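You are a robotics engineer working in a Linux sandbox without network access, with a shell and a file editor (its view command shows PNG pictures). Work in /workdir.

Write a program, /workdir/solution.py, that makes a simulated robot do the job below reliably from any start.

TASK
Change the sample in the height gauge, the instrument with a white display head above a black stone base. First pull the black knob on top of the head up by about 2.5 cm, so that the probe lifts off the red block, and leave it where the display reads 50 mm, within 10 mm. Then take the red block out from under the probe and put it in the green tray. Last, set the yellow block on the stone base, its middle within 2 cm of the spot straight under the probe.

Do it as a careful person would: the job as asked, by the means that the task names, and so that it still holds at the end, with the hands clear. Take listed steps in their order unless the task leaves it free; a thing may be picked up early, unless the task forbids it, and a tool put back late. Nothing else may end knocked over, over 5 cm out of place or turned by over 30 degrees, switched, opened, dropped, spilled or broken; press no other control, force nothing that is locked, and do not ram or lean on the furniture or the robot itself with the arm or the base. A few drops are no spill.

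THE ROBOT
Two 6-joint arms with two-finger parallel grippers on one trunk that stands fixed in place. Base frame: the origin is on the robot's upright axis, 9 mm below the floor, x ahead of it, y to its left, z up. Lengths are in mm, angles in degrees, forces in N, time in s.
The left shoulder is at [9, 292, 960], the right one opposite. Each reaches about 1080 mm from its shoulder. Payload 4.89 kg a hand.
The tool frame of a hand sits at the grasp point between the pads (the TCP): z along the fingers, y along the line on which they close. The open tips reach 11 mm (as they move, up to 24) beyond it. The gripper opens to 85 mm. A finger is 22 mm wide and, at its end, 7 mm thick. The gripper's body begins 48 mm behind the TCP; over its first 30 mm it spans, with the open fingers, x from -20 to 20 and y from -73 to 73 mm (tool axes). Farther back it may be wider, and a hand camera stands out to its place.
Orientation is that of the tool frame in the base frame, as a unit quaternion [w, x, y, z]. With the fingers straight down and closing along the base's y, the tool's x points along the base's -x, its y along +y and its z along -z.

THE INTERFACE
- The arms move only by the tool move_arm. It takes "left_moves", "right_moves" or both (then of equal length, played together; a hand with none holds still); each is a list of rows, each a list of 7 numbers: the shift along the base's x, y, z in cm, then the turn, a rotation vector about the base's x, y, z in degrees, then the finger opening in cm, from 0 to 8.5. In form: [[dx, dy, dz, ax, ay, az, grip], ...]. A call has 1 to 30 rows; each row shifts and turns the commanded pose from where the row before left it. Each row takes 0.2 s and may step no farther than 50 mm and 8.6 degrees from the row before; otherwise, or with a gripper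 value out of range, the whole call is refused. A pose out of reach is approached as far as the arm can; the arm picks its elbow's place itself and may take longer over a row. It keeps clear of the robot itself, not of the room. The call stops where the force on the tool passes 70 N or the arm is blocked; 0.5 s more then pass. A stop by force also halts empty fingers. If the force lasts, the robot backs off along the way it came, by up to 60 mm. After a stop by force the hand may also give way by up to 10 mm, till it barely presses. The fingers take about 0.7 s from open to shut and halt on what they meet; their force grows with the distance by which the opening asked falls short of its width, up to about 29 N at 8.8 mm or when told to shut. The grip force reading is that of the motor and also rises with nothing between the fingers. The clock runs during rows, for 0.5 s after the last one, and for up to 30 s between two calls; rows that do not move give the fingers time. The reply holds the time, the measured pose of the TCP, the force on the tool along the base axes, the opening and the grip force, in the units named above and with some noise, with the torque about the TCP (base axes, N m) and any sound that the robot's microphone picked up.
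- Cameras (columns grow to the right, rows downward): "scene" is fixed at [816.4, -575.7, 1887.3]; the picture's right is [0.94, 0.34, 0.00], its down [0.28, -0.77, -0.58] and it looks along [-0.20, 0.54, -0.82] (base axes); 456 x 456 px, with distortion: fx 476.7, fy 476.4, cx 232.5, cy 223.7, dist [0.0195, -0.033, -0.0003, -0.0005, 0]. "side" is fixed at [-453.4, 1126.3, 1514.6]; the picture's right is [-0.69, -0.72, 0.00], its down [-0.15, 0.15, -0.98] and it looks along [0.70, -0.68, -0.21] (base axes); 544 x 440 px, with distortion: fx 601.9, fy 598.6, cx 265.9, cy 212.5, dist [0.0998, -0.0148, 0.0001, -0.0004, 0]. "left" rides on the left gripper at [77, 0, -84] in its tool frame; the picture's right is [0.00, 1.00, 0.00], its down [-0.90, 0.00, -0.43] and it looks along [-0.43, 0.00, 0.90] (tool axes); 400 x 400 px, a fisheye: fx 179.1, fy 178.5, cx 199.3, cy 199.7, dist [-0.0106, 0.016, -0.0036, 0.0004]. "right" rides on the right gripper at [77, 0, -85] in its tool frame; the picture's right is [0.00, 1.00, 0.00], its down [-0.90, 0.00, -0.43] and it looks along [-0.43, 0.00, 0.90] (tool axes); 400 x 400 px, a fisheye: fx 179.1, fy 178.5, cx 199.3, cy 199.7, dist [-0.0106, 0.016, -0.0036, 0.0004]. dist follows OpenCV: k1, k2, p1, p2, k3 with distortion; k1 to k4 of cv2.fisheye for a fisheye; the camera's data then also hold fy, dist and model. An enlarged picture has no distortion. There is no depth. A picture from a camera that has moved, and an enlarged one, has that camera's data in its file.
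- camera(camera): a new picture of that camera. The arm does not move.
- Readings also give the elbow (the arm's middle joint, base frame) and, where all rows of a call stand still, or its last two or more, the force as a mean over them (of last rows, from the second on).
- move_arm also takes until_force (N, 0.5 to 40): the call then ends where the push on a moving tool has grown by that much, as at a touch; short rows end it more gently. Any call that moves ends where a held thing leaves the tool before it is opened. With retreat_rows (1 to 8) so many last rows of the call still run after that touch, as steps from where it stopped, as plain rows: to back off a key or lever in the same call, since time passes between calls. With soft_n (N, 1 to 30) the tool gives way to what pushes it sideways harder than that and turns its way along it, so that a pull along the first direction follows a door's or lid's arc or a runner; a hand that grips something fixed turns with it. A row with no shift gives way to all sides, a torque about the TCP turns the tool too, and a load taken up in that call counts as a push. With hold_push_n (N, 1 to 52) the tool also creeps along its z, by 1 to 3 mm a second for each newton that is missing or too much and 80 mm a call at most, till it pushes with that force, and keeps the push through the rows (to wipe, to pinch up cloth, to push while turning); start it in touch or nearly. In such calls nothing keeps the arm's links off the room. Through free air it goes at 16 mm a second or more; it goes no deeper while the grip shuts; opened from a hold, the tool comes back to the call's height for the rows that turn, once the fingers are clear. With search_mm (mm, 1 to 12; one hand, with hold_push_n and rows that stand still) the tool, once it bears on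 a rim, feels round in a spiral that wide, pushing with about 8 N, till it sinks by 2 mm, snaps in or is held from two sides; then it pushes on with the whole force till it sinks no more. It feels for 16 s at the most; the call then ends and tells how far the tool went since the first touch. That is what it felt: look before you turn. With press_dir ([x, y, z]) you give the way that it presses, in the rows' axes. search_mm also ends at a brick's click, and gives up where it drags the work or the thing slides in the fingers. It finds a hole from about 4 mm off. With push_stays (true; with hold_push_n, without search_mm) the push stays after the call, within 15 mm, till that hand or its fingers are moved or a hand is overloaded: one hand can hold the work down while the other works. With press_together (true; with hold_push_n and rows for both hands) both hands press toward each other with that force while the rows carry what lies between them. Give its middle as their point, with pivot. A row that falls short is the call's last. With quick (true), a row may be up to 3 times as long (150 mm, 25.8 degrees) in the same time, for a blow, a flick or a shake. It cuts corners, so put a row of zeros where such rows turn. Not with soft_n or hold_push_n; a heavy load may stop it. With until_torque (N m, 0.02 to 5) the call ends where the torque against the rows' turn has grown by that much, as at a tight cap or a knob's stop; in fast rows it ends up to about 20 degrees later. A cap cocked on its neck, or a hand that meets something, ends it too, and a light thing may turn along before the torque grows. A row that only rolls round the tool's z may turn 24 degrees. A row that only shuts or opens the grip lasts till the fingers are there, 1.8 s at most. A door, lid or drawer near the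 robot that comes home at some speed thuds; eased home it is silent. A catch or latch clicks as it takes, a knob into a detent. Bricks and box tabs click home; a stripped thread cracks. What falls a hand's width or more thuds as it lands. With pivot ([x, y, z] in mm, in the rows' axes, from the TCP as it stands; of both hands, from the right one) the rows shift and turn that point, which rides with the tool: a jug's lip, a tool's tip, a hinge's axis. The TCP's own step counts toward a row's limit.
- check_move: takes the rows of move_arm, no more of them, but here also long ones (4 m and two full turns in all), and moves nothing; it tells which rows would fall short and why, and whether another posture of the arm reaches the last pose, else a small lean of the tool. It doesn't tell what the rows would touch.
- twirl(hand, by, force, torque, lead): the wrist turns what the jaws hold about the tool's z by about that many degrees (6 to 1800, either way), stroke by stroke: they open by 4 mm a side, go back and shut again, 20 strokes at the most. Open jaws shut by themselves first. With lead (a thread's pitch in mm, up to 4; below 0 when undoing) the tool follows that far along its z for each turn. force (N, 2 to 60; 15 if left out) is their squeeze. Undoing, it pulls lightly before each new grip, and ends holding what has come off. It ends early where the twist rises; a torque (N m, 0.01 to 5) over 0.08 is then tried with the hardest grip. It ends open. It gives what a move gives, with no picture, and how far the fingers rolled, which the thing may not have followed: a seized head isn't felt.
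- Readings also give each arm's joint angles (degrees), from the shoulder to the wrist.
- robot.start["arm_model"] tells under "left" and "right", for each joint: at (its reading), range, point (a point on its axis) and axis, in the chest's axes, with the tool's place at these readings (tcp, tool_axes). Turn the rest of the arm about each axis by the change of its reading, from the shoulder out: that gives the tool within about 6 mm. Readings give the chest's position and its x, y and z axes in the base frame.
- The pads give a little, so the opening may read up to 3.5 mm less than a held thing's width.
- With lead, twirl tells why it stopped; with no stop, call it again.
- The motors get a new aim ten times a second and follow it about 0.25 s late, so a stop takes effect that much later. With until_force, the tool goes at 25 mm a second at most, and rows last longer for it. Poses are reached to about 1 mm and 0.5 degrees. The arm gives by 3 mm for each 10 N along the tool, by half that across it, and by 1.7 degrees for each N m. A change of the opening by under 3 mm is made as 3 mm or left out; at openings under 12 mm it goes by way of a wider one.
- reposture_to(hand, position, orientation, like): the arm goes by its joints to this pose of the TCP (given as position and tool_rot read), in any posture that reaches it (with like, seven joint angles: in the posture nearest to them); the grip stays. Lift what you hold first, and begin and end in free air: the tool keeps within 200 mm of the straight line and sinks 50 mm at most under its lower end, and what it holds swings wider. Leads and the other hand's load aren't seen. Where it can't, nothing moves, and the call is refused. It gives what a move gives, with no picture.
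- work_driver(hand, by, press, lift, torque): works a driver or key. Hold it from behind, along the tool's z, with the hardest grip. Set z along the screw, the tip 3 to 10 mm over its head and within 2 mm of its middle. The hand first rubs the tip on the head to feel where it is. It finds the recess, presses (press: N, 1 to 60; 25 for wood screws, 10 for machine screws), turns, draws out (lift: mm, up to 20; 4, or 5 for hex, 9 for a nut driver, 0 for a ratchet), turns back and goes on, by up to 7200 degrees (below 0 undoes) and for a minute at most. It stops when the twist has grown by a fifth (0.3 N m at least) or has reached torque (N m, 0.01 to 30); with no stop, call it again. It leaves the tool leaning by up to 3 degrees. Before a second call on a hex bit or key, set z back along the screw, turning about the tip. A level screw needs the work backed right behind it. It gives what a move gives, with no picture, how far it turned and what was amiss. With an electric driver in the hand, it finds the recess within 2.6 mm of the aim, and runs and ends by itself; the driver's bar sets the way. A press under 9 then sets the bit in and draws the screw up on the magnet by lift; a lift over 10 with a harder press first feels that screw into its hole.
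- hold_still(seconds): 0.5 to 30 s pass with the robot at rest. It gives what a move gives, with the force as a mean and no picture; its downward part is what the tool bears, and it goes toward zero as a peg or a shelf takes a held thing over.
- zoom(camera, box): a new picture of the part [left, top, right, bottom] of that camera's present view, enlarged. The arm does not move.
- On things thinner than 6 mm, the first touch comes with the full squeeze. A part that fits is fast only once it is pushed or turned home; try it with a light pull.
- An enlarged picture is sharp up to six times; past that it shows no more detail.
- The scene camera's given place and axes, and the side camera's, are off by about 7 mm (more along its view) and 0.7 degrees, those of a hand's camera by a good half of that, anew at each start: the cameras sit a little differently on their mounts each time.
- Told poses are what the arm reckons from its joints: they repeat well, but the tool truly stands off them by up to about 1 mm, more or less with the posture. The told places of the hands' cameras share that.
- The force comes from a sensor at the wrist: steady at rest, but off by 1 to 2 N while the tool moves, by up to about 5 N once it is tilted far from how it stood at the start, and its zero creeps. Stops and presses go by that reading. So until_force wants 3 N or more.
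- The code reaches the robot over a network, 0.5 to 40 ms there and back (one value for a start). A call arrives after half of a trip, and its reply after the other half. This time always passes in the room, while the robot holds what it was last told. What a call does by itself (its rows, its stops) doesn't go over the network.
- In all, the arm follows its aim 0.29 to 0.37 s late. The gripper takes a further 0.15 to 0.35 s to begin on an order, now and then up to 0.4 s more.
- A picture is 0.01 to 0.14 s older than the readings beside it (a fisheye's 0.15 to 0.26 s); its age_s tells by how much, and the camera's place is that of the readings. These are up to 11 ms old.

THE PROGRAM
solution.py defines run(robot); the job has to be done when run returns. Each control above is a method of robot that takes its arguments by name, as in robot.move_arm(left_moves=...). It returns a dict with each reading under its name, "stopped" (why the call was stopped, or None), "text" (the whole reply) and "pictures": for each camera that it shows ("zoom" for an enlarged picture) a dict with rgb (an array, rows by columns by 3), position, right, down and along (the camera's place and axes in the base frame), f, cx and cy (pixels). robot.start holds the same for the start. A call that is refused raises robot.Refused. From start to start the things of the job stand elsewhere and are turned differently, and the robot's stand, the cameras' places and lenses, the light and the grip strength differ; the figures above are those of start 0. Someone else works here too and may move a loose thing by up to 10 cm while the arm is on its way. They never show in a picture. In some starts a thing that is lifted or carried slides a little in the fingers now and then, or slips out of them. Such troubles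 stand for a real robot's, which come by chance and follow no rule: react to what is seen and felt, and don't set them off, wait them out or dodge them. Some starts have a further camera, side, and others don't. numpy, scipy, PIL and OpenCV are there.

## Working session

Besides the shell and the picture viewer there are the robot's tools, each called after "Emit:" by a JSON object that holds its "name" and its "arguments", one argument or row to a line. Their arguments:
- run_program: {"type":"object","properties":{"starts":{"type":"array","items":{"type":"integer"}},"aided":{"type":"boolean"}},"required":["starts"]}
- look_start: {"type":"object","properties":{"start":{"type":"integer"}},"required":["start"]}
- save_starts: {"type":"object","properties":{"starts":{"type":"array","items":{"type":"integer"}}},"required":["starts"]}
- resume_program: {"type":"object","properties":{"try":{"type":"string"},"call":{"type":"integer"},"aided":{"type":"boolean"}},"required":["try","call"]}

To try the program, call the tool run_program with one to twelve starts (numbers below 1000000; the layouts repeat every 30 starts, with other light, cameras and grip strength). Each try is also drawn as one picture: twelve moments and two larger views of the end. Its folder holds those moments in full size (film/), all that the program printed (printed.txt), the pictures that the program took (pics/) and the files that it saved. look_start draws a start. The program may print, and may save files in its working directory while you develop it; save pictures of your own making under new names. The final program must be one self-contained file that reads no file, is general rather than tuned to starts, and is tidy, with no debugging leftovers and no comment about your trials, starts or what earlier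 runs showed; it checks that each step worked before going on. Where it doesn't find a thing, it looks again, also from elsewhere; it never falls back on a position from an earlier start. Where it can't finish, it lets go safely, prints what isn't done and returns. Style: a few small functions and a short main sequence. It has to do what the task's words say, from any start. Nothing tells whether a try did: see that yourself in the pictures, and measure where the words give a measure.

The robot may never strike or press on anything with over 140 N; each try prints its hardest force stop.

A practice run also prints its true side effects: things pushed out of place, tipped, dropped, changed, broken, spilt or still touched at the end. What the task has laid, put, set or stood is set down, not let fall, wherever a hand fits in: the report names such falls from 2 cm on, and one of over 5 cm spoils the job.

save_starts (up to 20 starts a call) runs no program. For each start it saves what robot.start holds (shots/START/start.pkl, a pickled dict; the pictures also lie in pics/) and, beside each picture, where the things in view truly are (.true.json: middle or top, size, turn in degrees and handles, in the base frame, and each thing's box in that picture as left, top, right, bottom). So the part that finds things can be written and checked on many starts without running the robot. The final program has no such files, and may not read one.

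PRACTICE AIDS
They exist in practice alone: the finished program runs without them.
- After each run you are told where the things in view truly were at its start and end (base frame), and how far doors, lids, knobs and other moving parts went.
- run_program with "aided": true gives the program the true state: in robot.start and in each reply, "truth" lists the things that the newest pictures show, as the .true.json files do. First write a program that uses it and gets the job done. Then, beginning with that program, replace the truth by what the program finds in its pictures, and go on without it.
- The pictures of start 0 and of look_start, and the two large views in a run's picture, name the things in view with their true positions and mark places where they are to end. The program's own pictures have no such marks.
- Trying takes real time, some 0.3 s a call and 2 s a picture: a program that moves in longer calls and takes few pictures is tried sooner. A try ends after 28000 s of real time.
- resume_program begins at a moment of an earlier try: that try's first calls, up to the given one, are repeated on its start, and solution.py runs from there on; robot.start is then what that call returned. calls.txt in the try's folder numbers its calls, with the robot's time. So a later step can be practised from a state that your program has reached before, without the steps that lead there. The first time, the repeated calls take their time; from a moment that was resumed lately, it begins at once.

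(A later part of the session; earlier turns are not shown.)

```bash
# ---------------------------------------------------------------- choosing poses

def choose(options):
    """(room, pose) for the best of (room, awkwardness, pose) options."""
    room, _, pose = max(options, key=lambda each: min(each[0], AMPLE_ROOM) - each[1])
    return min(room, AMPLE_ROOM), pose


def holding_pose(arm, point, yaw, tilt=BLOCK_TILT):
    """The pose in which the arm holds a block whose foot is at that point."""
    return arm.facing_out(shifted(np.r_[point[:3], yaw, tilt], *BLOCK_GRASP))


def plan_gauge_view(bench, arm):
    """A pose from which the hand's camera sees the stone and the display."""
    def option(turn, distance):
        pose = arm.facing_out(shifted(np.r_[bench.gauge + (0, 0, 0, turn), 45], -distance, 0, 230))
        return bench.room(arm, [pose, pose]) / 3, (abs(turn) + distance) / 20, pose
    return choose(option(*each) for each in product((0, -15, 15, -30, 30), (130, 170, 210)))


def plan_knob(bench, arm, reading):
    """A pose that has the knob between the pads."""
    def option(turn):
        place = bench.gauge + (0, 0, KNOB_OVER_TIP + reading, turn)
        pose = arm.facing_out(drawn_back(np.r_[place, KNOB_TILT], 6))
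        way = [drawn_back(pose, 70), pose, shifted(pose, up=WANTED_READING - reading)]
        return bench.room(arm, way), abs(turn) / 20, pose
    return choose(map(option, range(-60, 61, 15)))


def plan_grasp(bench, arm, colour):
    """A pose that has a block between the pads."""
    place = bench.things[colour].place

    def option(turn):
        pose = holding_pose(arm, place, place[3] + turn)
        awkwardness = (abs(pose[3] - arm.outward(pose)) + 2 * abs(wrap(pose[3] - bench.gauge[3]))) / 60
        return bench.room(arm, [drawn_back(pose, 75), pose], OPEN, colour), awkwardness, pose
    return choose(map(option, (0, 90, 180, 270)))


def plan_tray(bench, arm):
    """A pose in which the held block rests in the tray."""
    tray = bench.things["green"].place

    def option(ahead, left, turn, lean):
        point = world(tray, (ahead, left, TRAY_FLOOR))
        pose = holding_pose(arm, point, arm.outward(point) + turn, BLOCK_TILT + lean)
        room = bench.room(arm, [pose, shifted(pose, up=CARRY_HEIGHT)], BLOCK[1] + 16, "red")
        return room, np.hypot(ahead, 2 * left) / 15 + abs(turn) / 40 + abs(lean) / 3, pose
    return choose(option(*each) for each in
                  product(range(-40, 41, 20), (-20, 0, 20), range(-90, 91, 15), (0, -9)))


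def plan_stone(bench, arm):
    """A pose in which the held block rests under the probe."""
    def option(turn):
        pose = holding_pose(arm, bench.gauge, bench.gauge[3] + turn)
        return bench.room(arm, [drawn_back(pose, 75), pose], OPEN, "yellow"), abs(turn) / 15, pose
    return choose(map(option, range(-90, 91, 15)))


def choose_arm(bench, point, *plans):
    """Go on with the arm that has the most room for all the plans, else with the nearer one."""
    def merit(arm):
        room = min(plan(bench, arm)[0] for plan in plans)
        return room + 2 * (arm is bench.arm) - np.linalg.norm(point[:3] - arm.base) / 100
    bench.use(max(bench.arms, key=merit))


def feasible(plan, what):
    room, pose = plan
    if room < 0:
        raise Trouble(f"{what} is out of reach or hemmed in")
    return pose


# ---------------------------------------------------------------- the steps

def overview(bench, arm, yaw):
    """Look out over the bench from the arm's home, its wrist staying where it is."""
    bench.use(arm)
    wrist = drawn_back(arm.home, HAND_LENGTH)[:3]
    bench.travel(arm.facing_out(drawn_back(np.r_[wrist, yaw, 35], -HAND_LENGTH)))
    return arm.look()


def calibrate(bench, arm):
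    """Find the hand's camera's true place, from the fingers before changing backgrounds."""
    pictures = [bench.robot.start["pictures"][arm.side]]
    for turn in (-20, 20):
        arm.reach(arm.home + (0, 0, 0, turn, 0))
        pictures.append(arm.picture())
    arm.reach(arm.home)
    arm.camera_shift = camera_shift([View(picture) for picture in pictures], arm.home)
    return [View(picture, arm.camera_shift) for picture in pictures]


def survey(bench):
    """Find the bench, the gauge and what stands round it."""
    views = [View(bench.robot.start["pictures"]["scene"])]
    for arm in bench.arms:
        views += calibrate(bench, arm)
    left, right = bench.arms
    for lookout in (None, (left, 0), (right, 0), (right, -70), (left, 60)):
        if lookout:
            views.append(overview(bench, *lookout))
        bench.height = find_bench(views)
        bench.gauge = find_gauge(views, bench.height) if bench.height else None
        if bench.gauge is not None:
            break
    else:
        raise Trouble("the gauge, the red block and the tray aren't all to be seen")
    middle = (bench.gauge + bench.things["green"].place) / 2 if bench.spot("green", views) else bench.gauge
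    views += [overview(bench, arm, bearing(middle - arm.home[:4])) for arm in bench.arms]
    choose_arm(bench, bench.gauge, plan_gauge_view, lambda *both: plan_knob(*both, BLOCK[2]))
    reading = inspect_gauge(bench)
    bench.vice = find_vice(views[1:], bench.height)
    if bench.vice is None:
        bench.vice = find_vice(views[:1], bench.height)
    for colour in ("green", "yellow", "red"):
        bench.spot(colour, views[-2:]) or bench.spot(colour, views)
    return reading


def inspect_gauge(bench):
    """Measure the gauge's place from close by, and return what its display reads."""
    arm, stone = bench.arm, corners_of(*STONE)
    surroundings = corners_of(np.add(STONE[0], (80, 80, 0)), STONE[1])
    for nudge in ((0, 0, 0), (25, 0, 0), (-20, 15, 15), (20, -15, -10)):
        bench.travel(shifted(feasible(plan_gauge_view(bench, arm), "the gauge"), *nudge))
        view = arm.look()
        parts = [(stone, dark) for dark in darkest(view, world(bench.gauge, surroundings))]
        if not parts:
            continue
        gauge = fit(parts, bench.gauge)[1]
        close = arm.look_closer(view, world(gauge, DISPLAY), 50)
        for _ in range(2):
            window = find_display(close, gauge)
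            if window is None:
                break
            sight = Outline(close, unit(window - close.eye)[None])
            misfit, gauge = fit(parts + [(DISPLAY[None], sight)], gauge, free_height=True)
        else:
            reading = read_display(close, window, gauge[3])
            if reading is not None and misfit < 5:
                bench.gauge, bench.height = gauge, gauge[2] - STONE_HEIGHT
                return reading
    raise Trouble("the gauge's display can't be read")


def locate(bench, colour):
    """Find a thing anew: from where the hand is, in the scene, then from other places."""
    arm = bench.arm
    if bench.spot(colour, [arm.look()]) or bench.spot(colour, [bench.scene()]):
        return bench.things[colour]
    for turn in (0, -50, 50):
        view = overview(bench, arm, bearing(bench.gauge - arm.home[:4]) + turn)
        if bench.spot(colour, [view]) or bench.spot(colour, [bench.scene()]):
            return bench.things[colour]
    raise Trouble(f"nothing {colour} is to be seen")


def close_in(bench, colour, plan, stand_off):
    """Go to the stand-off of a planned pose, till a new look finds the thing where it was."""
    for _ in range(5):
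        before = bench.things[colour].place
        bench.travel(stand_off(feasible(plan(bench, bench.arm), f"the {colour} thing")))
        if same_place(before, locate(bench, colour).place):
            pose = feasible(plan(bench, bench.arm), f"the {colour} thing")
            bench.travel(stand_off(pose))
            return pose
    raise Trouble(f"the {colour} thing doesn't stay in one place")


def raise_probe(bench, reading):
    """Pull the knob till the display reads what is wanted."""
    arm = bench.arm
    pose = feasible(plan_knob(bench, arm, reading), "the knob")
    bench.travel(drawn_back(pose, 70))
    arm.reach(pose, until_force=8)
    arm.set_grip(0, soft_n=3)
    if abs(arm.opening - KNOB_WIDTH) < 7:
        arm.move(shifted(arm.pose, up=WANTED_READING - reading), pace=3)
    arm.set_grip(OPEN)
    arm.reach(drawn_back(arm.pose, 70))


def pick_up(bench, colour, destination):
    """Grasp a block with the arm that suits its destination too, and lift it."""
    def grasp(bench, arm):
        return plan_grasp(bench, arm, colour)

    choose_arm(bench, bench.things[colour].place, grasp, destination)
    arm = bench.arm
    pose = close_in(bench, colour, grasp, lambda pose: drawn_back(pose, 75))
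    place, size = bench.things[colour]
    if abs(wrap(pose[3] - place[3], 180)) > 45:
        size = (size[1], size[0], size[2])
    arm.reach(pose, until_force=8)
    arm.set_grip(0)
    if abs(arm.opening - size[1]) > 6:
        raise Trouble(f"the fingers missed the {colour} block")
    arm.held = Thing(bench.things.pop(colour).place, size)
    if np.linalg.norm((place - bench.gauge)[:2]) < 55:
        arm.reach(shifted(pose, up=8), pace=4)
        arm.reach(carried(bench, shifted(pose, ahead=-55)), pace=12)
    else:
        arm.reach(carried(bench, pose), pace=10)


def carried(bench, pose):
    """The pose, moved to the height at which a held block clears the tray and the stone."""
    return np.r_[pose[:2], bench.height + CARRY_HEIGHT + BLOCK_GRASP[2], pose[3:]]


def set_down(bench):
    """Lower the held block till it bears on something, let go and lift the hand off it."""
    arm = bench.arm
    gap = arm.pose[2] - BLOCK_GRASP[2] - bench.surface_under(arm.pose)
    arm.move(shifted(arm.pose, up=-gap - 8), pace=3, until_force=5)
    arm.set_grip(arm.held.size[1] + 16)
    arm.held = None
    arm.reach(shifted(arm.pose, up=4), pace=4)
    arm.reach(drawn_back(arm.pose, 40), pace=10)


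def red_into_tray(bench):
    if not bench.arm.held:
        locate(bench, "green")
        if is_over(locate(bench, "red").place, bench.things["green"].place, np.subtract(TRAY, 40)):
            return True
        pick_up(bench, "red", plan_tray)
    close_in(bench, "green", plan_tray, lambda pose: carried(bench, pose))
    set_down(bench)
    bench.travel(shifted(bench.arm.pose, ahead=-30, up=90))
    return False


def yellow_under_probe(bench):
    if not bench.arm.held:
        if np.linalg.norm((locate(bench, "yellow").place - bench.gauge)[:3]) < 10:
            return True
        pick_up(bench, "yellow", plan_stone)
    pose = feasible(plan_stone(bench, bench.arm), "the spot under the probe")
    bench.travel(carried(bench, shifted(pose, ahead=-55)))
    bench.arm.reach(shifted(pose, up=10), pace=12)
    set_down(bench)
    bench.arm.reach(drawn_back(bench.arm.pose, 50))
    return False


def persist(bench, step):
    """Repeat a step, also after trouble, till it finds that its aim is met."""
    last = "it didn't come right"
    for _ in range(8):
        try:
            if not bench.arm.held and bench.arm.grip != OPEN:
                bench.arm.set_grip(OPEN)
            if step(bench):
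                return
        except Trouble as trouble:
            print("Trying again:", trouble)
            last = trouble
    raise Trouble(last)


def run(robot):
    bench = Bench(robot)
    reading = survey(bench)
    for _ in range(4):
        if abs(reading - WANTED_READING) < 4:
            break
        raise_probe(bench, reading)
        reading = inspect_gauge(bench)
    persist(bench, red_into_tray)
    persist(bench, yellow_under_probe)
    print("The display reads", inspect_gauge(bench))
    bench.travel(bench.arm.home)
E
python3 - <<'E'
s=open('/workdir/main.py').read().replace('#DIGITS',open('/workdir/digits.txt').read())
open('/workdir/main.py','w').write(s)
E
cat > dbg.py <<'E'


# ======== development log (appended for practice runs only)
import pickle as _pk, time as _tm
np.set_printoptions(precision=1, suppress=True, linewidth=200)
_LOG=[]; _T={}; _B=[]
def _log(*a): _LOG.append(' '.join(str(x) for x in a))
def _err(name, place, off):
    t=_T.get(name)
    if not t: return ''
    c=t.get('centre',t.get('top')); z=t['foot_top_z'][0] if 'foot_top_z' in t else c[2]
    return 'ERR '+str(np.r_[place[:2]-c[:2],place[2]-z,wrap(place[3]-t['yaw']-off,180)])
class _Spy:
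    def __init__(s,r): s.r=r; s.start=r.start; s.Refused=r.Refused; s.n=0
    def __getattr__(s,n):
        f=getattr(s.r,n)
        def g(**k):
            r=f(**k); s.n+=1
            for t in r.get('truth') or []: _T[t['name']]=t
            if n=='move_arm':
                h='left' if 'left_moves' in k else 'right'
                snd=[l for l in r['text'].split('\n') if 'sound' in l or 'heard' in l or 'short' in l]
                _log(f"#{s.n} t={r['clock']} {h} {len(k[h+'_moves'])}r",{a:b for a,b in k.items() if 'moves' not in a} or '',r[h+'_position'],'F',r[h+'_ft_force'],'o',r[h+'_opening'],'elb',r[h+'_joint angles'][3],(r['stopped'] or '')[:90],snd or '')
            elif n in('camera','zoom'): _log(f"#{s.n} {n} {k['camera']}")
            return r
        return g
def _wrap(name, after, cls=None):
    f=getattr(cls,name) if cls else globals()[name]
    def g(*a,**k):
        t=_tm.process_time(); r=f(*a,**k); after(r,_tm.process_time()-t,*a); return r
    g.__doc__=f.__doc__
    setattr(cls,name,g) if cls else globals().__setitem__(name,g)
_N={'red':('test block',90),'yellow':('marked drilling block',90),'green':('finished parts tray',0)}
_wrap('spot',lambda r,t,b,c,*a:_log('  spot',c,r,*( [b.things[c].place,b.things[c].size,_err(_N[c][0],b.things[c].place,_N[c][1])] if r else []),f'{t:.1f}s'),Bench)
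_wrap('inspect_gauge',lambda r,t,b:_log('  gauge',b.gauge,_err('height gauge anvil',b.gauge,90),'reading',r,70-_T['height gauge probe']['now'] if _T else ''))
for _n in('find_bench','find_gauge','find_vice','camera_shift','read_display'):
    _wrap(_n,lambda r,t,*a,_n=_n:_log('  '+_n,r,f'{t:.1f}s'))
for _n in('plan_gauge_view','plan_knob','plan_grasp','plan_tray','plan_stone'):
    _wrap(_n,lambda r,t,b,arm,*a,_n=_n:_log('  '+_n,arm.side,round(r[0],1),r[1],f'{t:.1f}s'))
_run=run
_print=print
def print(*a): _log('PRINT',*a); _print(*a)
def run(robot):
    try: _run(_Spy(robot))
    finally: open('log.txt','w').write('\n'.join(_LOG)+'\n')
E
cat main.py dbg.py > solution.py
cat > plan_test.py <<'E'
from dev import start,truth,allstarts
from main import *
import time,sys
np.set_printoptions(precision=0,suppress=True,linewidth=200)
class R: pass
seen=set()
for n in allstarts():
    T=truth(n); r=R(); r.start=start(n); b=Bench(r)
    a=T['height gauge anvil']; b.gauge=np.r_[a['top'],a['yaw']+90]; b.height=b.gauge[2]-35
    key=tuple(np.round(b.gauge[:2]/5))
    if key in seen: continue
    seen.add(key)
    for c,(nm,off,sz) in {'red':('test block',90,BLOCK),'yellow':('marked drilling block',90,BLOCK),'green':('finished parts tray',0,TRAY)}.items():
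        t=T[nm]; b.things[c]=Thing(np.r_[t['centre'][:2],t['foot_top_z'][0],t['yaw']+off],sz)
    V=[View(r.start['pictures'][c]) for c in('scene','left','right')]
    b.vice=find_vice(V,b.height); z=find_bench(V)
    o=[n,'z',None if z is None else round(z-b.height),'V' if b.vice is not None else '-']; t=time.time()
    for arm in b.arms:
        P=[plan_gauge_view(b,arm),plan_knob(b,arm,23),plan_grasp(b,arm,'red'),plan_tray(b,arm),plan_grasp(b,arm,'yellow')]
        o+=['|',arm.side[0]]+[f"{max(p[0],-99):3.0f}/{wrap(p[1][3]-b.gauge[3]):<4.0f}"+('*' if p[1][4]<40 else ' ') for p in P]
    print(*o)
E
python3 plan_test.py
```

```text
0 z 6 V | l  16/0      16/0      16/0       2/-3     16/29    | r  16/15     16/0      16/0      16/77     16/29   
1 z -2 V | l  16/0      16/0      16/0      14/-72 *  16/-73   | r  16/30     16/30     16/0      16/82     16/-73  
2 z 6 V | l  16/0      16/15     15/0      13/-38    16/-11   | r -99/30    -99/60    -99/90      7/72    -99/79   
3 z -40 V | l  16/0      16/0      16/0     -57/-34    16/2     | r  16/15     16/0      16/-0     16/72     16/2    
4 z 7 V | l  16/0      16/0      16/0       3/-13    16/-34   | r  16/30     16/30     16/0      10/51     16/56   
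5 z -6 V | l  16/0      16/0      16/0       7/-36    16/-55   | r  16/0      16/0      16/0      16/45     16/35   
6 z 12 V | l  16/0      16/0      16/0     -99/-5     16/4     | r  16/0      16/0      16/0      16/2      16/4    
7 z -11 V | l  16/0      16/0      16/0      15/9      16/-53   | r   5/30     16/45    -30/90     16/27  *  16/37   
8 z -7 V | l  16/0     -99/0     -99/0     -99/-4    -78/-22   | r  16/0      16/15     16/0      16/2      16/-22  
9 z -11 V | l  16/0      16/0      16/0     -44/-16    16/42    | r  16/30     16/0      16/0      12/-2     16/42   
10 z 4 V | l  16/0      16/0      16/0       9/-24    16/-48   | r  16/0      16/0      16/0      16/71     16/42   
11 z 14 V | l  16/0      16/0      16/0     -99/-36    16/39    | r  16/0      16/0      16/0      16/51     16/39   
12 z -11 V | l  16/0      16/0      16/0       1/-26    16/-30   | r  16/15     16/0      16/0      16/37     16/-30  
14 z 8 V | l  15/-30   -99/-15   -99/0     -99/-28   -99/2     | r  16/0      16/0      16/0      16/38     12/92   
15 z 13 V | l  16/0      16/0      16/0     -99/-32    16/-4    | r  16/0      16/0      16/0      10/27  *  16/-4   
16 z -47 - | l  16/0      16/0      16/0     -99/-30    16/-77   | r  16/-0     16/0      16/0      16/-33    16/13   
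17 z -3 V | l  16/0      16/0      16/0       9/-16    16/28    | r  16/15    -14/30    -54/0       8/-12    16/28   
18 z -44 V | l -62/0     -99/0     -99/0     -99/-7    -99/24    | r  16/0      16/0      16/0      16/32     16/-66  
19 z 7 V | l  16/0      16/0      16/0     -99/-1     16/9     | r  16/-15    16/0      16/0      16/22     16/9    
20 z -7 V | l  16/0      16/0      16/0      16/33     16/-33   | r -20/30    -99/30    -99/0     -99/11    -66/57   
21 z -107 V | l  16/0     -20/-15     2/0     -99/-25    13/-15   | r  16/15     16/0      16/0      16/80     16/-15  
23 z -48 V | l  16/0      16/0      16/0     -99/-45    14/-57   | r  16/0      16/0      16/0      16/-37 *  16/33   
24 z -21 V | l  16/0      16/0      16/0       3/13     16/-18   | r  16/15     16/0      16/0      16/-26    16/-18  
25 z -2 V | l  16/0      16/0      16/0     -89/-37    16/-58   | r  16/0      16/0      16/0      12/-36    16/32   
26 z -11 V | l  16/0      16/0      16/0     -99/-18    16/18    | r   3/-15    16/0      16/0      16/-55    16/18   
27 z -44 V | l  16/0     -99/0     -99/0     -99/-17   -99/-58   | r  16/0      16/0      16/0      16/3   *  16/32   
28 z 2 V | l  16/0     -47/-15   -35/0     -61/-30    16/-40   | r  16/0      16/0      16/0      16/-6     16/50   
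29 z -6 V | l  16/0      -2/-15    14/0     -99/-23     6/13    | r  16/0      16/0      16/0      16/-37    14/13   
30 z -6 V | l  16/0      16/0      16/0       3/-14    16/29    | r  16/0      16/15     16/0      11/64     16/29   
36 z 2 - | l  16/0      16/0      16/0     -34/-58    16/4     | r  16/30     16/-30    16/0      16/6      16/4    
40 z 17 V | l  16/0      16/0      16/0       9/-24    16/-48   | r  16/15     16/0      16/0      16/71     16/42   
41 z 4 V | l  16/0      16/0      16/0      11/-7  *  16/39    | r  16/15    -99/30    -99/0     -99/3       7/39   
48 z -50 V | l  16/0      16/0      16/0       9/7      16/24    | r  16/0      16/0      16/0      16/29     16/24   
```

```bash
cd /workdir && wc -l main.py dbg.py && sed -n 1,420p main.py
```

```text
  813 main.py
   45 dbg.py
  858 total
"""Change the sample in the height gauge.

Lengths are in mm and angles in degrees, in the robot's base frame.
A place is [x, y, z, yaw]: the middle of a thing's foot and its heading. The gauge's place is
the spot on the stone under the probe, heading from the display toward the column.
A pose is [x, y, z, yaw, tilt]: a hand's TCP, its fingers tilted from straight down toward yaw.
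"""
from collections import namedtuple
from itertools import product

import cv2
import numpy as np
from scipy.optimize import least_squares
from scipy.spatial.transform import Rotation

UP = np.array([0.0, 0.0, 1.0])
WANTED_READING = 50

# Sizes and offsets are [ahead, left, up]; a shape is a list of (size, offset of the foot) boxes.
BLOCK = (40, 50, 22)
BLOCK_ON_EDGE = [(22, 50, 40), (22, 40, 50)]
TRAY, TRAY_FLOOR = (179, 140, 40), 5
TRAY_WALLS = [((179, 5, 40), (0, 67.5, 0)), ((179, 5, 40), (0, -67.5, 0)),
              ((5, 140, 40), (87, 0, 0)), ((5, 140, 40), (-87, 0, 0))]
STONE_HEIGHT = 35
STONE = ((180, 150, STONE_HEIGHT), (20, 0, -STONE_HEIGHT))
HEAD, COLUMN = ((131, 60, 66), (34, 0, 138)), ((26, 26, 240), (82, 0, 0))
PROBE, KNOB = ((8, 8, 200), (0, 0, 48)), ((26, 26, 50), (0, 0, 230))
KNOB_OVER_TIP, KNOB_WIDTH = 218, 25
VICE = [((170, 150, 15), (0, 0, 0)), ((140, 100, 102), (15, 0, 0)), ((20, 50, 88), (-88, 0, 0))]
VICE_CRANK = ((115, 30, 90), (-120, 0, 0)), ((110, 30, 30), (-215, 0, 0))

# The display's middle, its digits' (offset to the left, weight), and the glyphs 0 to 9.
DISPLAY = np.array([-26.0, 0.0, 183.0])
DIGIT_PLACES = ((17.6, 10), (12.9, 1), (5.9, 0.1))
DIGITS = (
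    "146640 499973 476445 464345 454346 564346 565445 588864 378961",
    "024530 488851 467851 125751 015751 015751 115751 357874 689997",
    "267652 689985 543576 002686 025774 268741 577300 787654 899996",
    "268863 799997 443477 013686 038984 013687 432377 898897 479984",
    "002453 025886 137886 257785 455675 664686 899998 445787 001475",
    "356664 689885 653100 688753 789997 222477 110377 776787 479985",
    "036762 389986 475222 576652 799986 675357 674257 588787 268984",
    "467765 689998 112465 002564 014762 125741 246631 356520 356420",
    "057750 388874 355334 277653 179972 366444 453125 477665 168871",
    "145530 699974 675565 664356 687677 488987 112466 566665 589962",
)

# The arm, and the poses in which it works.
UPPER_ARM, FOREARM, WRIST_OFFSET, WRIST_LINK, HAND_LENGTH = 425, 392, 134, 100, 242
OPEN = 85
BLOCK_TILT, KNOB_TILT = 42, 60
BLOCK_GRASP = np.array([-9, 0, 27])
CARRY_HEIGHT = 54
AMPLE_ROOM = 16

Thing = namedtuple("Thing", "place size")


class Trouble(Exception):
    """A step didn't work."""


# ---------------------------------------------------------------- geometry

def unit(vectors):
    return vectors / np.linalg.norm(vectors, axis=-1, keepdims=True)


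def wrap(angle, period=360):
    return (angle + period / 2) % period - period / 2


def bearing(vector):
    return np.degrees(np.arctan2(vector[1], vector[0]))


def level_axes(yaw):
    c, s = np.cos(np.radians(yaw)), np.sin(np.radians(yaw))
    return np.array([[c, s, 0], [-s, c, 0], [0, 0, 1]])


def world(place, offsets):
    """Base-frame points for [ahead, left, up] offsets from a place or pose."""
    return place[:3] + np.asarray(offsets) @ level_axes(place[3])


def local(place, points):
    return (points - place[:3]) @ level_axes(place[3]).T


def shifted(pose, ahead=0, left=0, up=0):
    return np.r_[world(pose, (ahead, left, up)), pose[3:]]


def drawn_back(pose, distance):
    """The pose that lies so far back along the fingers."""
    tilt = np.radians(pose[4])
    return shifted(pose, ahead=-distance * np.sin(tilt), up=distance * np.cos(tilt))


def attitudes(poses):
    return Rotation.from_euler("ZY", np.c_[poses[:, 3], 180 - poses[:, 4]], degrees=True)


def steps(waypoints, pace):
    """Poses along the waypoints, at most pace mm and 5 degrees apart, without the first."""
    counts = [max(np.linalg.norm((b - a)[:3]) / pace, np.linalg.norm((b - a)[3:]) / 5)
              for a, b in zip(waypoints, waypoints[1:])]
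    return np.concatenate([np.linspace(a, b, int(count) + 2)[1:]
                           for a, b, count in zip(waypoints, waypoints[1:], counts)])


def corners_of(size, foot=(0, 0, 0), chamfer=1):
    """Corners of an upright box whose vertical edges are cut off."""
    a, b = size[0] / 2, size[1] / 2
    return np.array([[i * x, j * y, z] for x, y in ((a - chamfer, b), (a, b - chamfer))
                     for i, j, z in product((-1, 1), (-1, 1), (0, size[2]))]) + foot


def box_distance(points, place, size, foot):
    beyond = abs(local(place, points) - foot - UP * size[2] / 2) - np.divide(size, 2)
    return np.linalg.norm(beyond.clip(0), axis=-1) + beyond.max(-1).clip(None, 0)


def is_over(point, place, size, foot=(0, 0, 0)):
    return all(abs(local(place, point[:3]) - foot)[:2] < np.divide(size[:2], 2))


def same_place(a, b):
    return np.linalg.norm((a - b)[:3]) < 7 and abs(wrap(a[3] - b[3], 180)) < 7


# ---------------------------------------------------------------- seeing

class View:
    """A picture with its camera; shift corrects the camera's place along its own axes."""

    def __init__(self, picture, shift=(0, 0, 0)):
        self.rgb = picture["rgb"].astype(np.float32)
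        self.axes = np.array([picture[key] for key in ("right", "down", "along")])
        self.eye = picture["position"] + np.asarray(shift) @ self.axes
        self.lens = cv2.fisheye if picture.get("model") == "fisheye" else cv2
        self.dist = np.array(picture.get("dist", np.zeros(4)), float)
        self.matrix = np.array([[picture["f"], 0, picture["cx"]],
                                [0, picture.get("fy", picture["f"]), picture["cy"]], [0, 0, 1]])

    def pixels(self, points):
        seen = ((points - self.eye) @ self.axes.T).reshape(-1, 1, 3)
        pixels, _ = self.lens.projectPoints(seen, np.zeros(3), np.zeros(3), self.matrix, self.dist)
        return pixels.reshape(*points.shape[:-1], 2).astype(np.float32)

    def rays(self, pixels):
        flat = self.lens.undistortPoints(pixels.reshape(-1, 1, 2), self.matrix, self.dist)[:, 0]
        return unit(np.c_[flat, np.ones(len(flat))] @ self.axes)

    def brightness(self, pixels):
        return cv2.remap(self.rgb[..., 1], pixels, None, cv2.INTER_LINEAR)


class Outline:
    """A convex silhouette: how far it extends in each direction round its line of sight."""

    def __init__(self, view, rays):
        self.eye, self.aim = view.eye, unit(rays.min(0) + rays.max(0))
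        across = unit(np.cross(self.aim, view.axes[1]))
        angles = np.radians(np.arange(0, 360, 6))[:, None]
        self.fan = np.cos(angles) * across + np.sin(angles) * np.cross(self.aim, across)
        self.extents = self.extents_of(rays)
        self.bleed = 1.5 / view.matrix[0, 0]

    def extents_of(self, rays):
        return (rays / (rays @ self.aim)[:, None] @ self.fan.T).max(0)

    def misfit(self, corners):
        """By how many mm a shape's silhouette differs, apart from an even bleed of colour."""
        rays = corners - self.eye
        excess = self.extents_of(rays) - self.extents
        bleed = np.median(excess.reshape(2, -1).mean(0)).clip(-self.bleed, self.bleed)
        return (excess - bleed) * np.linalg.norm(rays.mean(0))

    def at_height(self, z):
        return self.eye + self.aim * (z - self.eye[2]) / min(self.aim[2], -1e-3)


def outlines(view, score):
    """The outlines of the largest patches in which score is above zero, largest first."""
    mask = (cv2.resize(score, None, fx=3, fy=3) > 0).astype(np.uint8)
    mask = cv2.morphologyEx(mask, cv2.MORPH_OPEN, np.ones((7, 7), np.uint8))
    contours, _ = cv2.findContours(mask, cv2.RETR_EXTERNAL, cv2.CHAIN_APPROX_SIMPLE)
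    contours = sorted(contours, key=cv2.contourArea, reverse=True)[:8]
    return [Outline(view, view.rays((cv2.convexHull(c) - 1) / 3)) for c in contours
            if cv2.contourArea(c) > 250]


def coloured(view, colour):
    """The outlines of the patches that have that colour."""
    r, g, b = np.moveaxis(cv2.GaussianBlur(view.rgb, (0, 0), 0.6), 2, 0)
    excess, least = {"red": (r - np.maximum(g, b) - abs(g - b), 0.42),
                     "yellow": (np.minimum(r, g) - b - abs(r - g) / 2, 0.32),
                     "green": (g - np.maximum(r, b), 0.15),
                     "blue": (np.minimum(b - r, 5 * (b - g)), 0.14)}[colour]
    return outlines(view, excess / (np.max([r, g, b], 0) + 10) - least)


def darkest(view, bounds):
    """A list with the outline of the largest dark patch, if any, within those points."""
    region = np.zeros(view.rgb.shape[:2], np.uint8)
    cv2.fillConvexPoly(region, cv2.convexHull(view.pixels(bounds)).astype(np.int32), 1)
    if not region.any():
        return []
    grey = view.rgb.mean(2)
    limit = np.percentile(grey[region > 0], [10, 90]).mean()
    return outlines(view, np.where(region, limit - grey, -limit))[:1]


def fit(parts, guess, free_height=False):
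    """(misfit, place) for the place at which all (corners, outline) pairs agree best."""
    free = np.eye(4)[[0, 1, 2, 3] if free_height else [0, 1, 3]]

    def misfits(change):
        place = guess + change @ free
        return np.concatenate([seen.misfit(world(place, corners)) for corners, seen in parts])

    best = least_squares(misfits, np.zeros(len(free)), loss="cauchy", f_scale=1.5, ftol=1e-4)
    return abs(best.fun).mean(), guess + best.x @ free


def sightings(view, colour, corners, heights):
    """Yield (misfit, place, outline) for each patch that could be that shape at such a height."""
    size = np.ptp(corners, axis=0)
    for seen, z in product(coloured(view, colour), heights):
        middle = seen.at_height(z + size[2] / 2)
        width = 2 * seen.extents.mean() * (middle - seen.eye) @ seen.aim
        if 0.5 < width / size.max() < 1.6 and np.hypot(*middle[:2]) < 1500:
            yield *best_of(fit([(corners, seen)], np.r_[middle[:2], z, bearing(middle) + turn])
                           for turn in (-60, -20, 20, 60, 90)), seen


def best_of(fits, worst=np.inf):
    """The (misfit, ...) entry with the smallest misfit, or None if none is under worst."""
    return min((each for each in fits if each[0] < worst), key=lambda each: each[0], default=None)


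def find_bench(views):
    """The bench's height, from where the lines of sight to the tray cross, or None."""
    tray = corners_of(TRAY, chamfer=10)
    found = [best_of(sightings(view, "green", tray, range(600, 1100, 50)), 4) for view in views]
    found = [each for each in found if each]
    crossing = best_of([fit([(tray, a[2]), (tray, b[2])], a[1], free_height=True)
                        for a, b in product(found, found) if a[2].aim @ b[2].aim < 0.97], 8)
    return crossing[1][2] if crossing else best_of(found)[1][2] if found else None


def find_gauge(views, bench):
    """The gauge's rough place, from the red block and the stone round it, or None."""
    block, stone = corners_of(BLOCK, chamfer=4), corners_of(*STONE)
    surroundings = corners_of((280, 280, STONE_HEIGHT), chamfer=80)
    best = best_of([fit([(block, red), (stone, dark)], np.r_[place[:3], bearing(place) + turn])
                    for view in views
                    for _, place, red in sightings(view, "red", block, [bench + STONE_HEIGHT])
                    for dark in darkest(view, place[:3] - surroundings)
                    for turn in (-60, -20, 20, 60)], 8)


def find_vice(views, bench):
    """The vice's place, heading away from its crank, or None."""
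    corners = np.concatenate([corners_of(*box) for box in VICE])
    best = best_of([each for view in views for each in sightings(view, "blue", corners, [bench])], 6)
    if best:
        place = best[1]
        return np.r_[place[:3], bearing(place) + wrap(place[3] - bearing(place), 180)]
    return None


def camera_shift(views, pose):
    """How far a hand's camera sits off its told place, from the edges of the open finger pads.

    The views are all of that camera, and the first was taken in the given pose.
    """
    edges = [(np.linspace(a, b, 6), np.array(outward)) for a, b, outward in (
        ((-9, 42.5, 11), (9, 42.5, 11), (0, 0, 2.5)),
        ((-11, 42.5, -20), (-11, 42.5, 8), (-2.5, 0, 0)),
        ((11, 43.5, 11), (11, 48.5, 11), (0, 0, 2)),
        ((11, 50, -6), (11, 50, 9), (0, 1.2, 0)))]
    shift = np.zeros(3)
    for step, count, band in ((2, 8, 1), (0.5, 4, 0.6)):
        shifts = shift + step * np.array(list(product(range(-count, count + 1), repeat=3)))
        levels = []
        for side in (-band, band):
            points = np.concatenate([(line + side * outward) * (1, mirror, 1)
                                     for line, outward in edges for mirror in (1, -1)])
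            points = pose[:3] + attitudes(pose[None])[0].apply(points)
            pixels = views[0].pixels(points - (shifts @ views[0].axes)[:, None])
            levels.append(np.log([view.brightness(pixels) + 10 for view in views]))
        shift = shifts[(levels[1] - levels[0]).clip(-0.2, 1).sum((0, 2)).argmax()]
    return shift


def head_front(view, middle, yaw, half_width, half_height, step):
    """(picture, its points): a piece of the head's front face, as if seen square on."""
    left, up = np.meshgrid(np.arange(half_width - step / 2, -half_width, -step),
                           np.arange(half_height - step / 2, -half_height, -step))
    grid = middle + np.dstack([0 * up, left, up]) @ level_axes(yaw)
    return view.brightness(view.pixels(grid)), grid


def find_display(view, gauge):
    """The middle of the dark display window, near where the gauge's place puts it, or None."""
    face, grid = head_front(view, world(gauge, DISPLAY), gauge[3], 50, 40, 0.25)
    window = np.pad(np.zeros((88, 208), np.float32), 12, constant_values=1)
    match = cv2.matchTemplate(np.sqrt(face), window, cv2.TM_CCOEFF_NORMED)
    _, likeness, _, (column, row) = cv2.minMaxLoc(match)
    if likeness < 0.55:
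        return None
    return grid[row + window.shape[0] // 2, column + window.shape[1] // 2]


def read_display(view, window, yaw):
    """The number on the display, to a tenth, or None if its digits aren't clear."""
    glyphs = [np.float32([list(map(int, row)) for row in glyph.split()]) for glyph in DIGITS]
    number = 0
    for left, weight in DIGIT_PLACES:
        cells = [head_front(view, window + (0, left + a, b) @ level_axes(yaw), yaw, 2.1, 3.15, 0.7)[0]
                 for a, b in product(np.linspace(-0.6, 0.6, 7), (-0.35, 0, 0.35))]
        likeness = [max(cv2.matchTemplate(cell, glyph, cv2.TM_CCOEFF_NORMED).item()
                        for cell in cells) for glyph in glyphs]
        if max(likeness) < 0.7:
            return None
        number += weight * np.argmax(likeness)
    return number


# ---------------------------------------------------------------- moving

class Arm:
    """One arm with its gripper and camera."""

    def __init__(self, robot, side):
        self.robot, self.side, self.reply = robot, side, robot.start
        self.base = np.add(robot.start["arm_model"][side]["point"][0], robot.start["chest position"])
        self.offset = WRIST_OFFSET if side == "right" else -WRIST_OFFSET
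        self.home = self.pose
        self.grip = OPEN
        self.held = None
        self.camera_shift = np.zeros(3)

    @property
    def pose(self):
        _, y, z = Rotation.from_quat(np.roll(self.reply[self.side + "_tool_rot"], -1)).apply(np.eye(3))
        at, yaw = self.reply[self.side + "_position"], bearing(y) - 90
        return self.facing_out(np.r_[at, yaw, bearing([-z[2], z @ level_axes(yaw)[0]])])

    @property
    def opening(self):
        return self.reply[self.side + "_opening"]

    def outward(self, point):
        return bearing(point[:3] - self.base)

    def facing_out(self, pose):
        """The same pose, with the yaw counted from the way in which the arm points."""
        return np.r_[pose[:3], self.outward(pose) + wrap(pose[3] - self.outward(pose)), pose[4]]

    def joints(self, poses):
        """For each pose, the bends of the arm from the wrist to the elbow, and its spare reach."""
        fingers = attitudes(poses).apply(UP)
        wrist = poses[:, :3] - HAND_LENGTH * fingers
        x, y, _ = (wrist - self.base).T
        swing = np.arctan2(y, x) - np.arcsin((self.offset / np.hypot(x, y)).clip(-1, 1))
        across = np.c_[-np.sin(swing), np.cos(swing), 0 * swing]
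        bend = wrist - WRIST_LINK * unit(np.cross(fingers, across))
        end = bend - self.offset * across
        span, way = np.linalg.norm(end - self.base, axis=1)[:, None], unit(end - self.base)
        along = (UPPER_ARM ** 2 - FOREARM ** 2 + span ** 2) / (2 * span)
        rise = np.sqrt((UPPER_ARM ** 2 - along ** 2).clip(0))
        elbow = self.base + along * way + rise * np.cross(way, across)
        spare = np.min([2 * (UPPER_ARM + FOREARM - 2 - span[:, 0]), np.hypot(x, y) - 170,
                        135 - abs(wrap(poses[:, 3] - np.degrees(swing)))], axis=0)
        return (wrist, bend, end, elbow), spare

    def spheres(self, poses, opening):
        """(centres for each pose, radii) of spheres that fill the hand, the wrist and the forearm."""
        half = opening / 2
        finger = [(0, half + 2, 12 - opening / 8, 8), (0, half + 2, -10, 11), (0, half + 13, -35, 17),
                  (0, half / 2 + 31, -64, 21), (0, 18, -69, 21)]
        hand = np.array(finger + [(x, -y, z, r) for x, y, z, r in finger]
                        + [(81, 0, -93, 17), (55, 0, -105, 15)]
                        + [(0, 0, -z, 39) for z in range(105, 270, 20)])
        centres = [poses[:, None, :3] + hand[:, :3] @ attitudes(poses).inv().as_matrix()]
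        joints, _ = self.joints(poses)
        for a, b, count in zip(joints, joints[1:], (5, 7, 16)):
            centres.append(np.linspace(a, b + 25 * unit(b - a), count, axis=1))
        centres = np.concatenate(centres, axis=1)
        return centres, np.r_[hand[:, 3], np.full(centres.shape[1] - len(hand), 45)]

    def send(self, rows, **options):
        self.reply = self.robot.move_arm(**{self.side + "_moves": rows}, **options)
        return self.reply["stopped"]

    def move(self, target, pace=30, **options):
        """Go straight toward a pose; tell why the arm stopped, if it did."""
        poses = steps([self.pose, target], pace)
        now = Rotation.from_quat([np.roll(self.reply[self.side + "_tool_rot"], -1)])
        turns = Rotation.concatenate([now, attitudes(poses)])
        rows = np.c_[np.diff(poses[:, :3], axis=0, prepend=[self.pose[:3]]) / 10,
                     (turns[1:] * turns[:-1].inv()).as_rotvec(degrees=True),
                     np.full(len(poses), self.grip / 10)].tolist()
        for first in range(0, len(rows), 30):
            if self.send(rows[first:first + 30], **options):
                break
        return self.reply["stopped"]

    def reach(self, target, pace=30, **options):
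        """Go straight to a pose, and make sure of it."""
        stopped = self.move(target, pace, **options)
        if self.held and abs(self.opening - self.held.size[1]) > 10:
            self.held = None
            raise Trouble("the block slipped out of the fingers")
```

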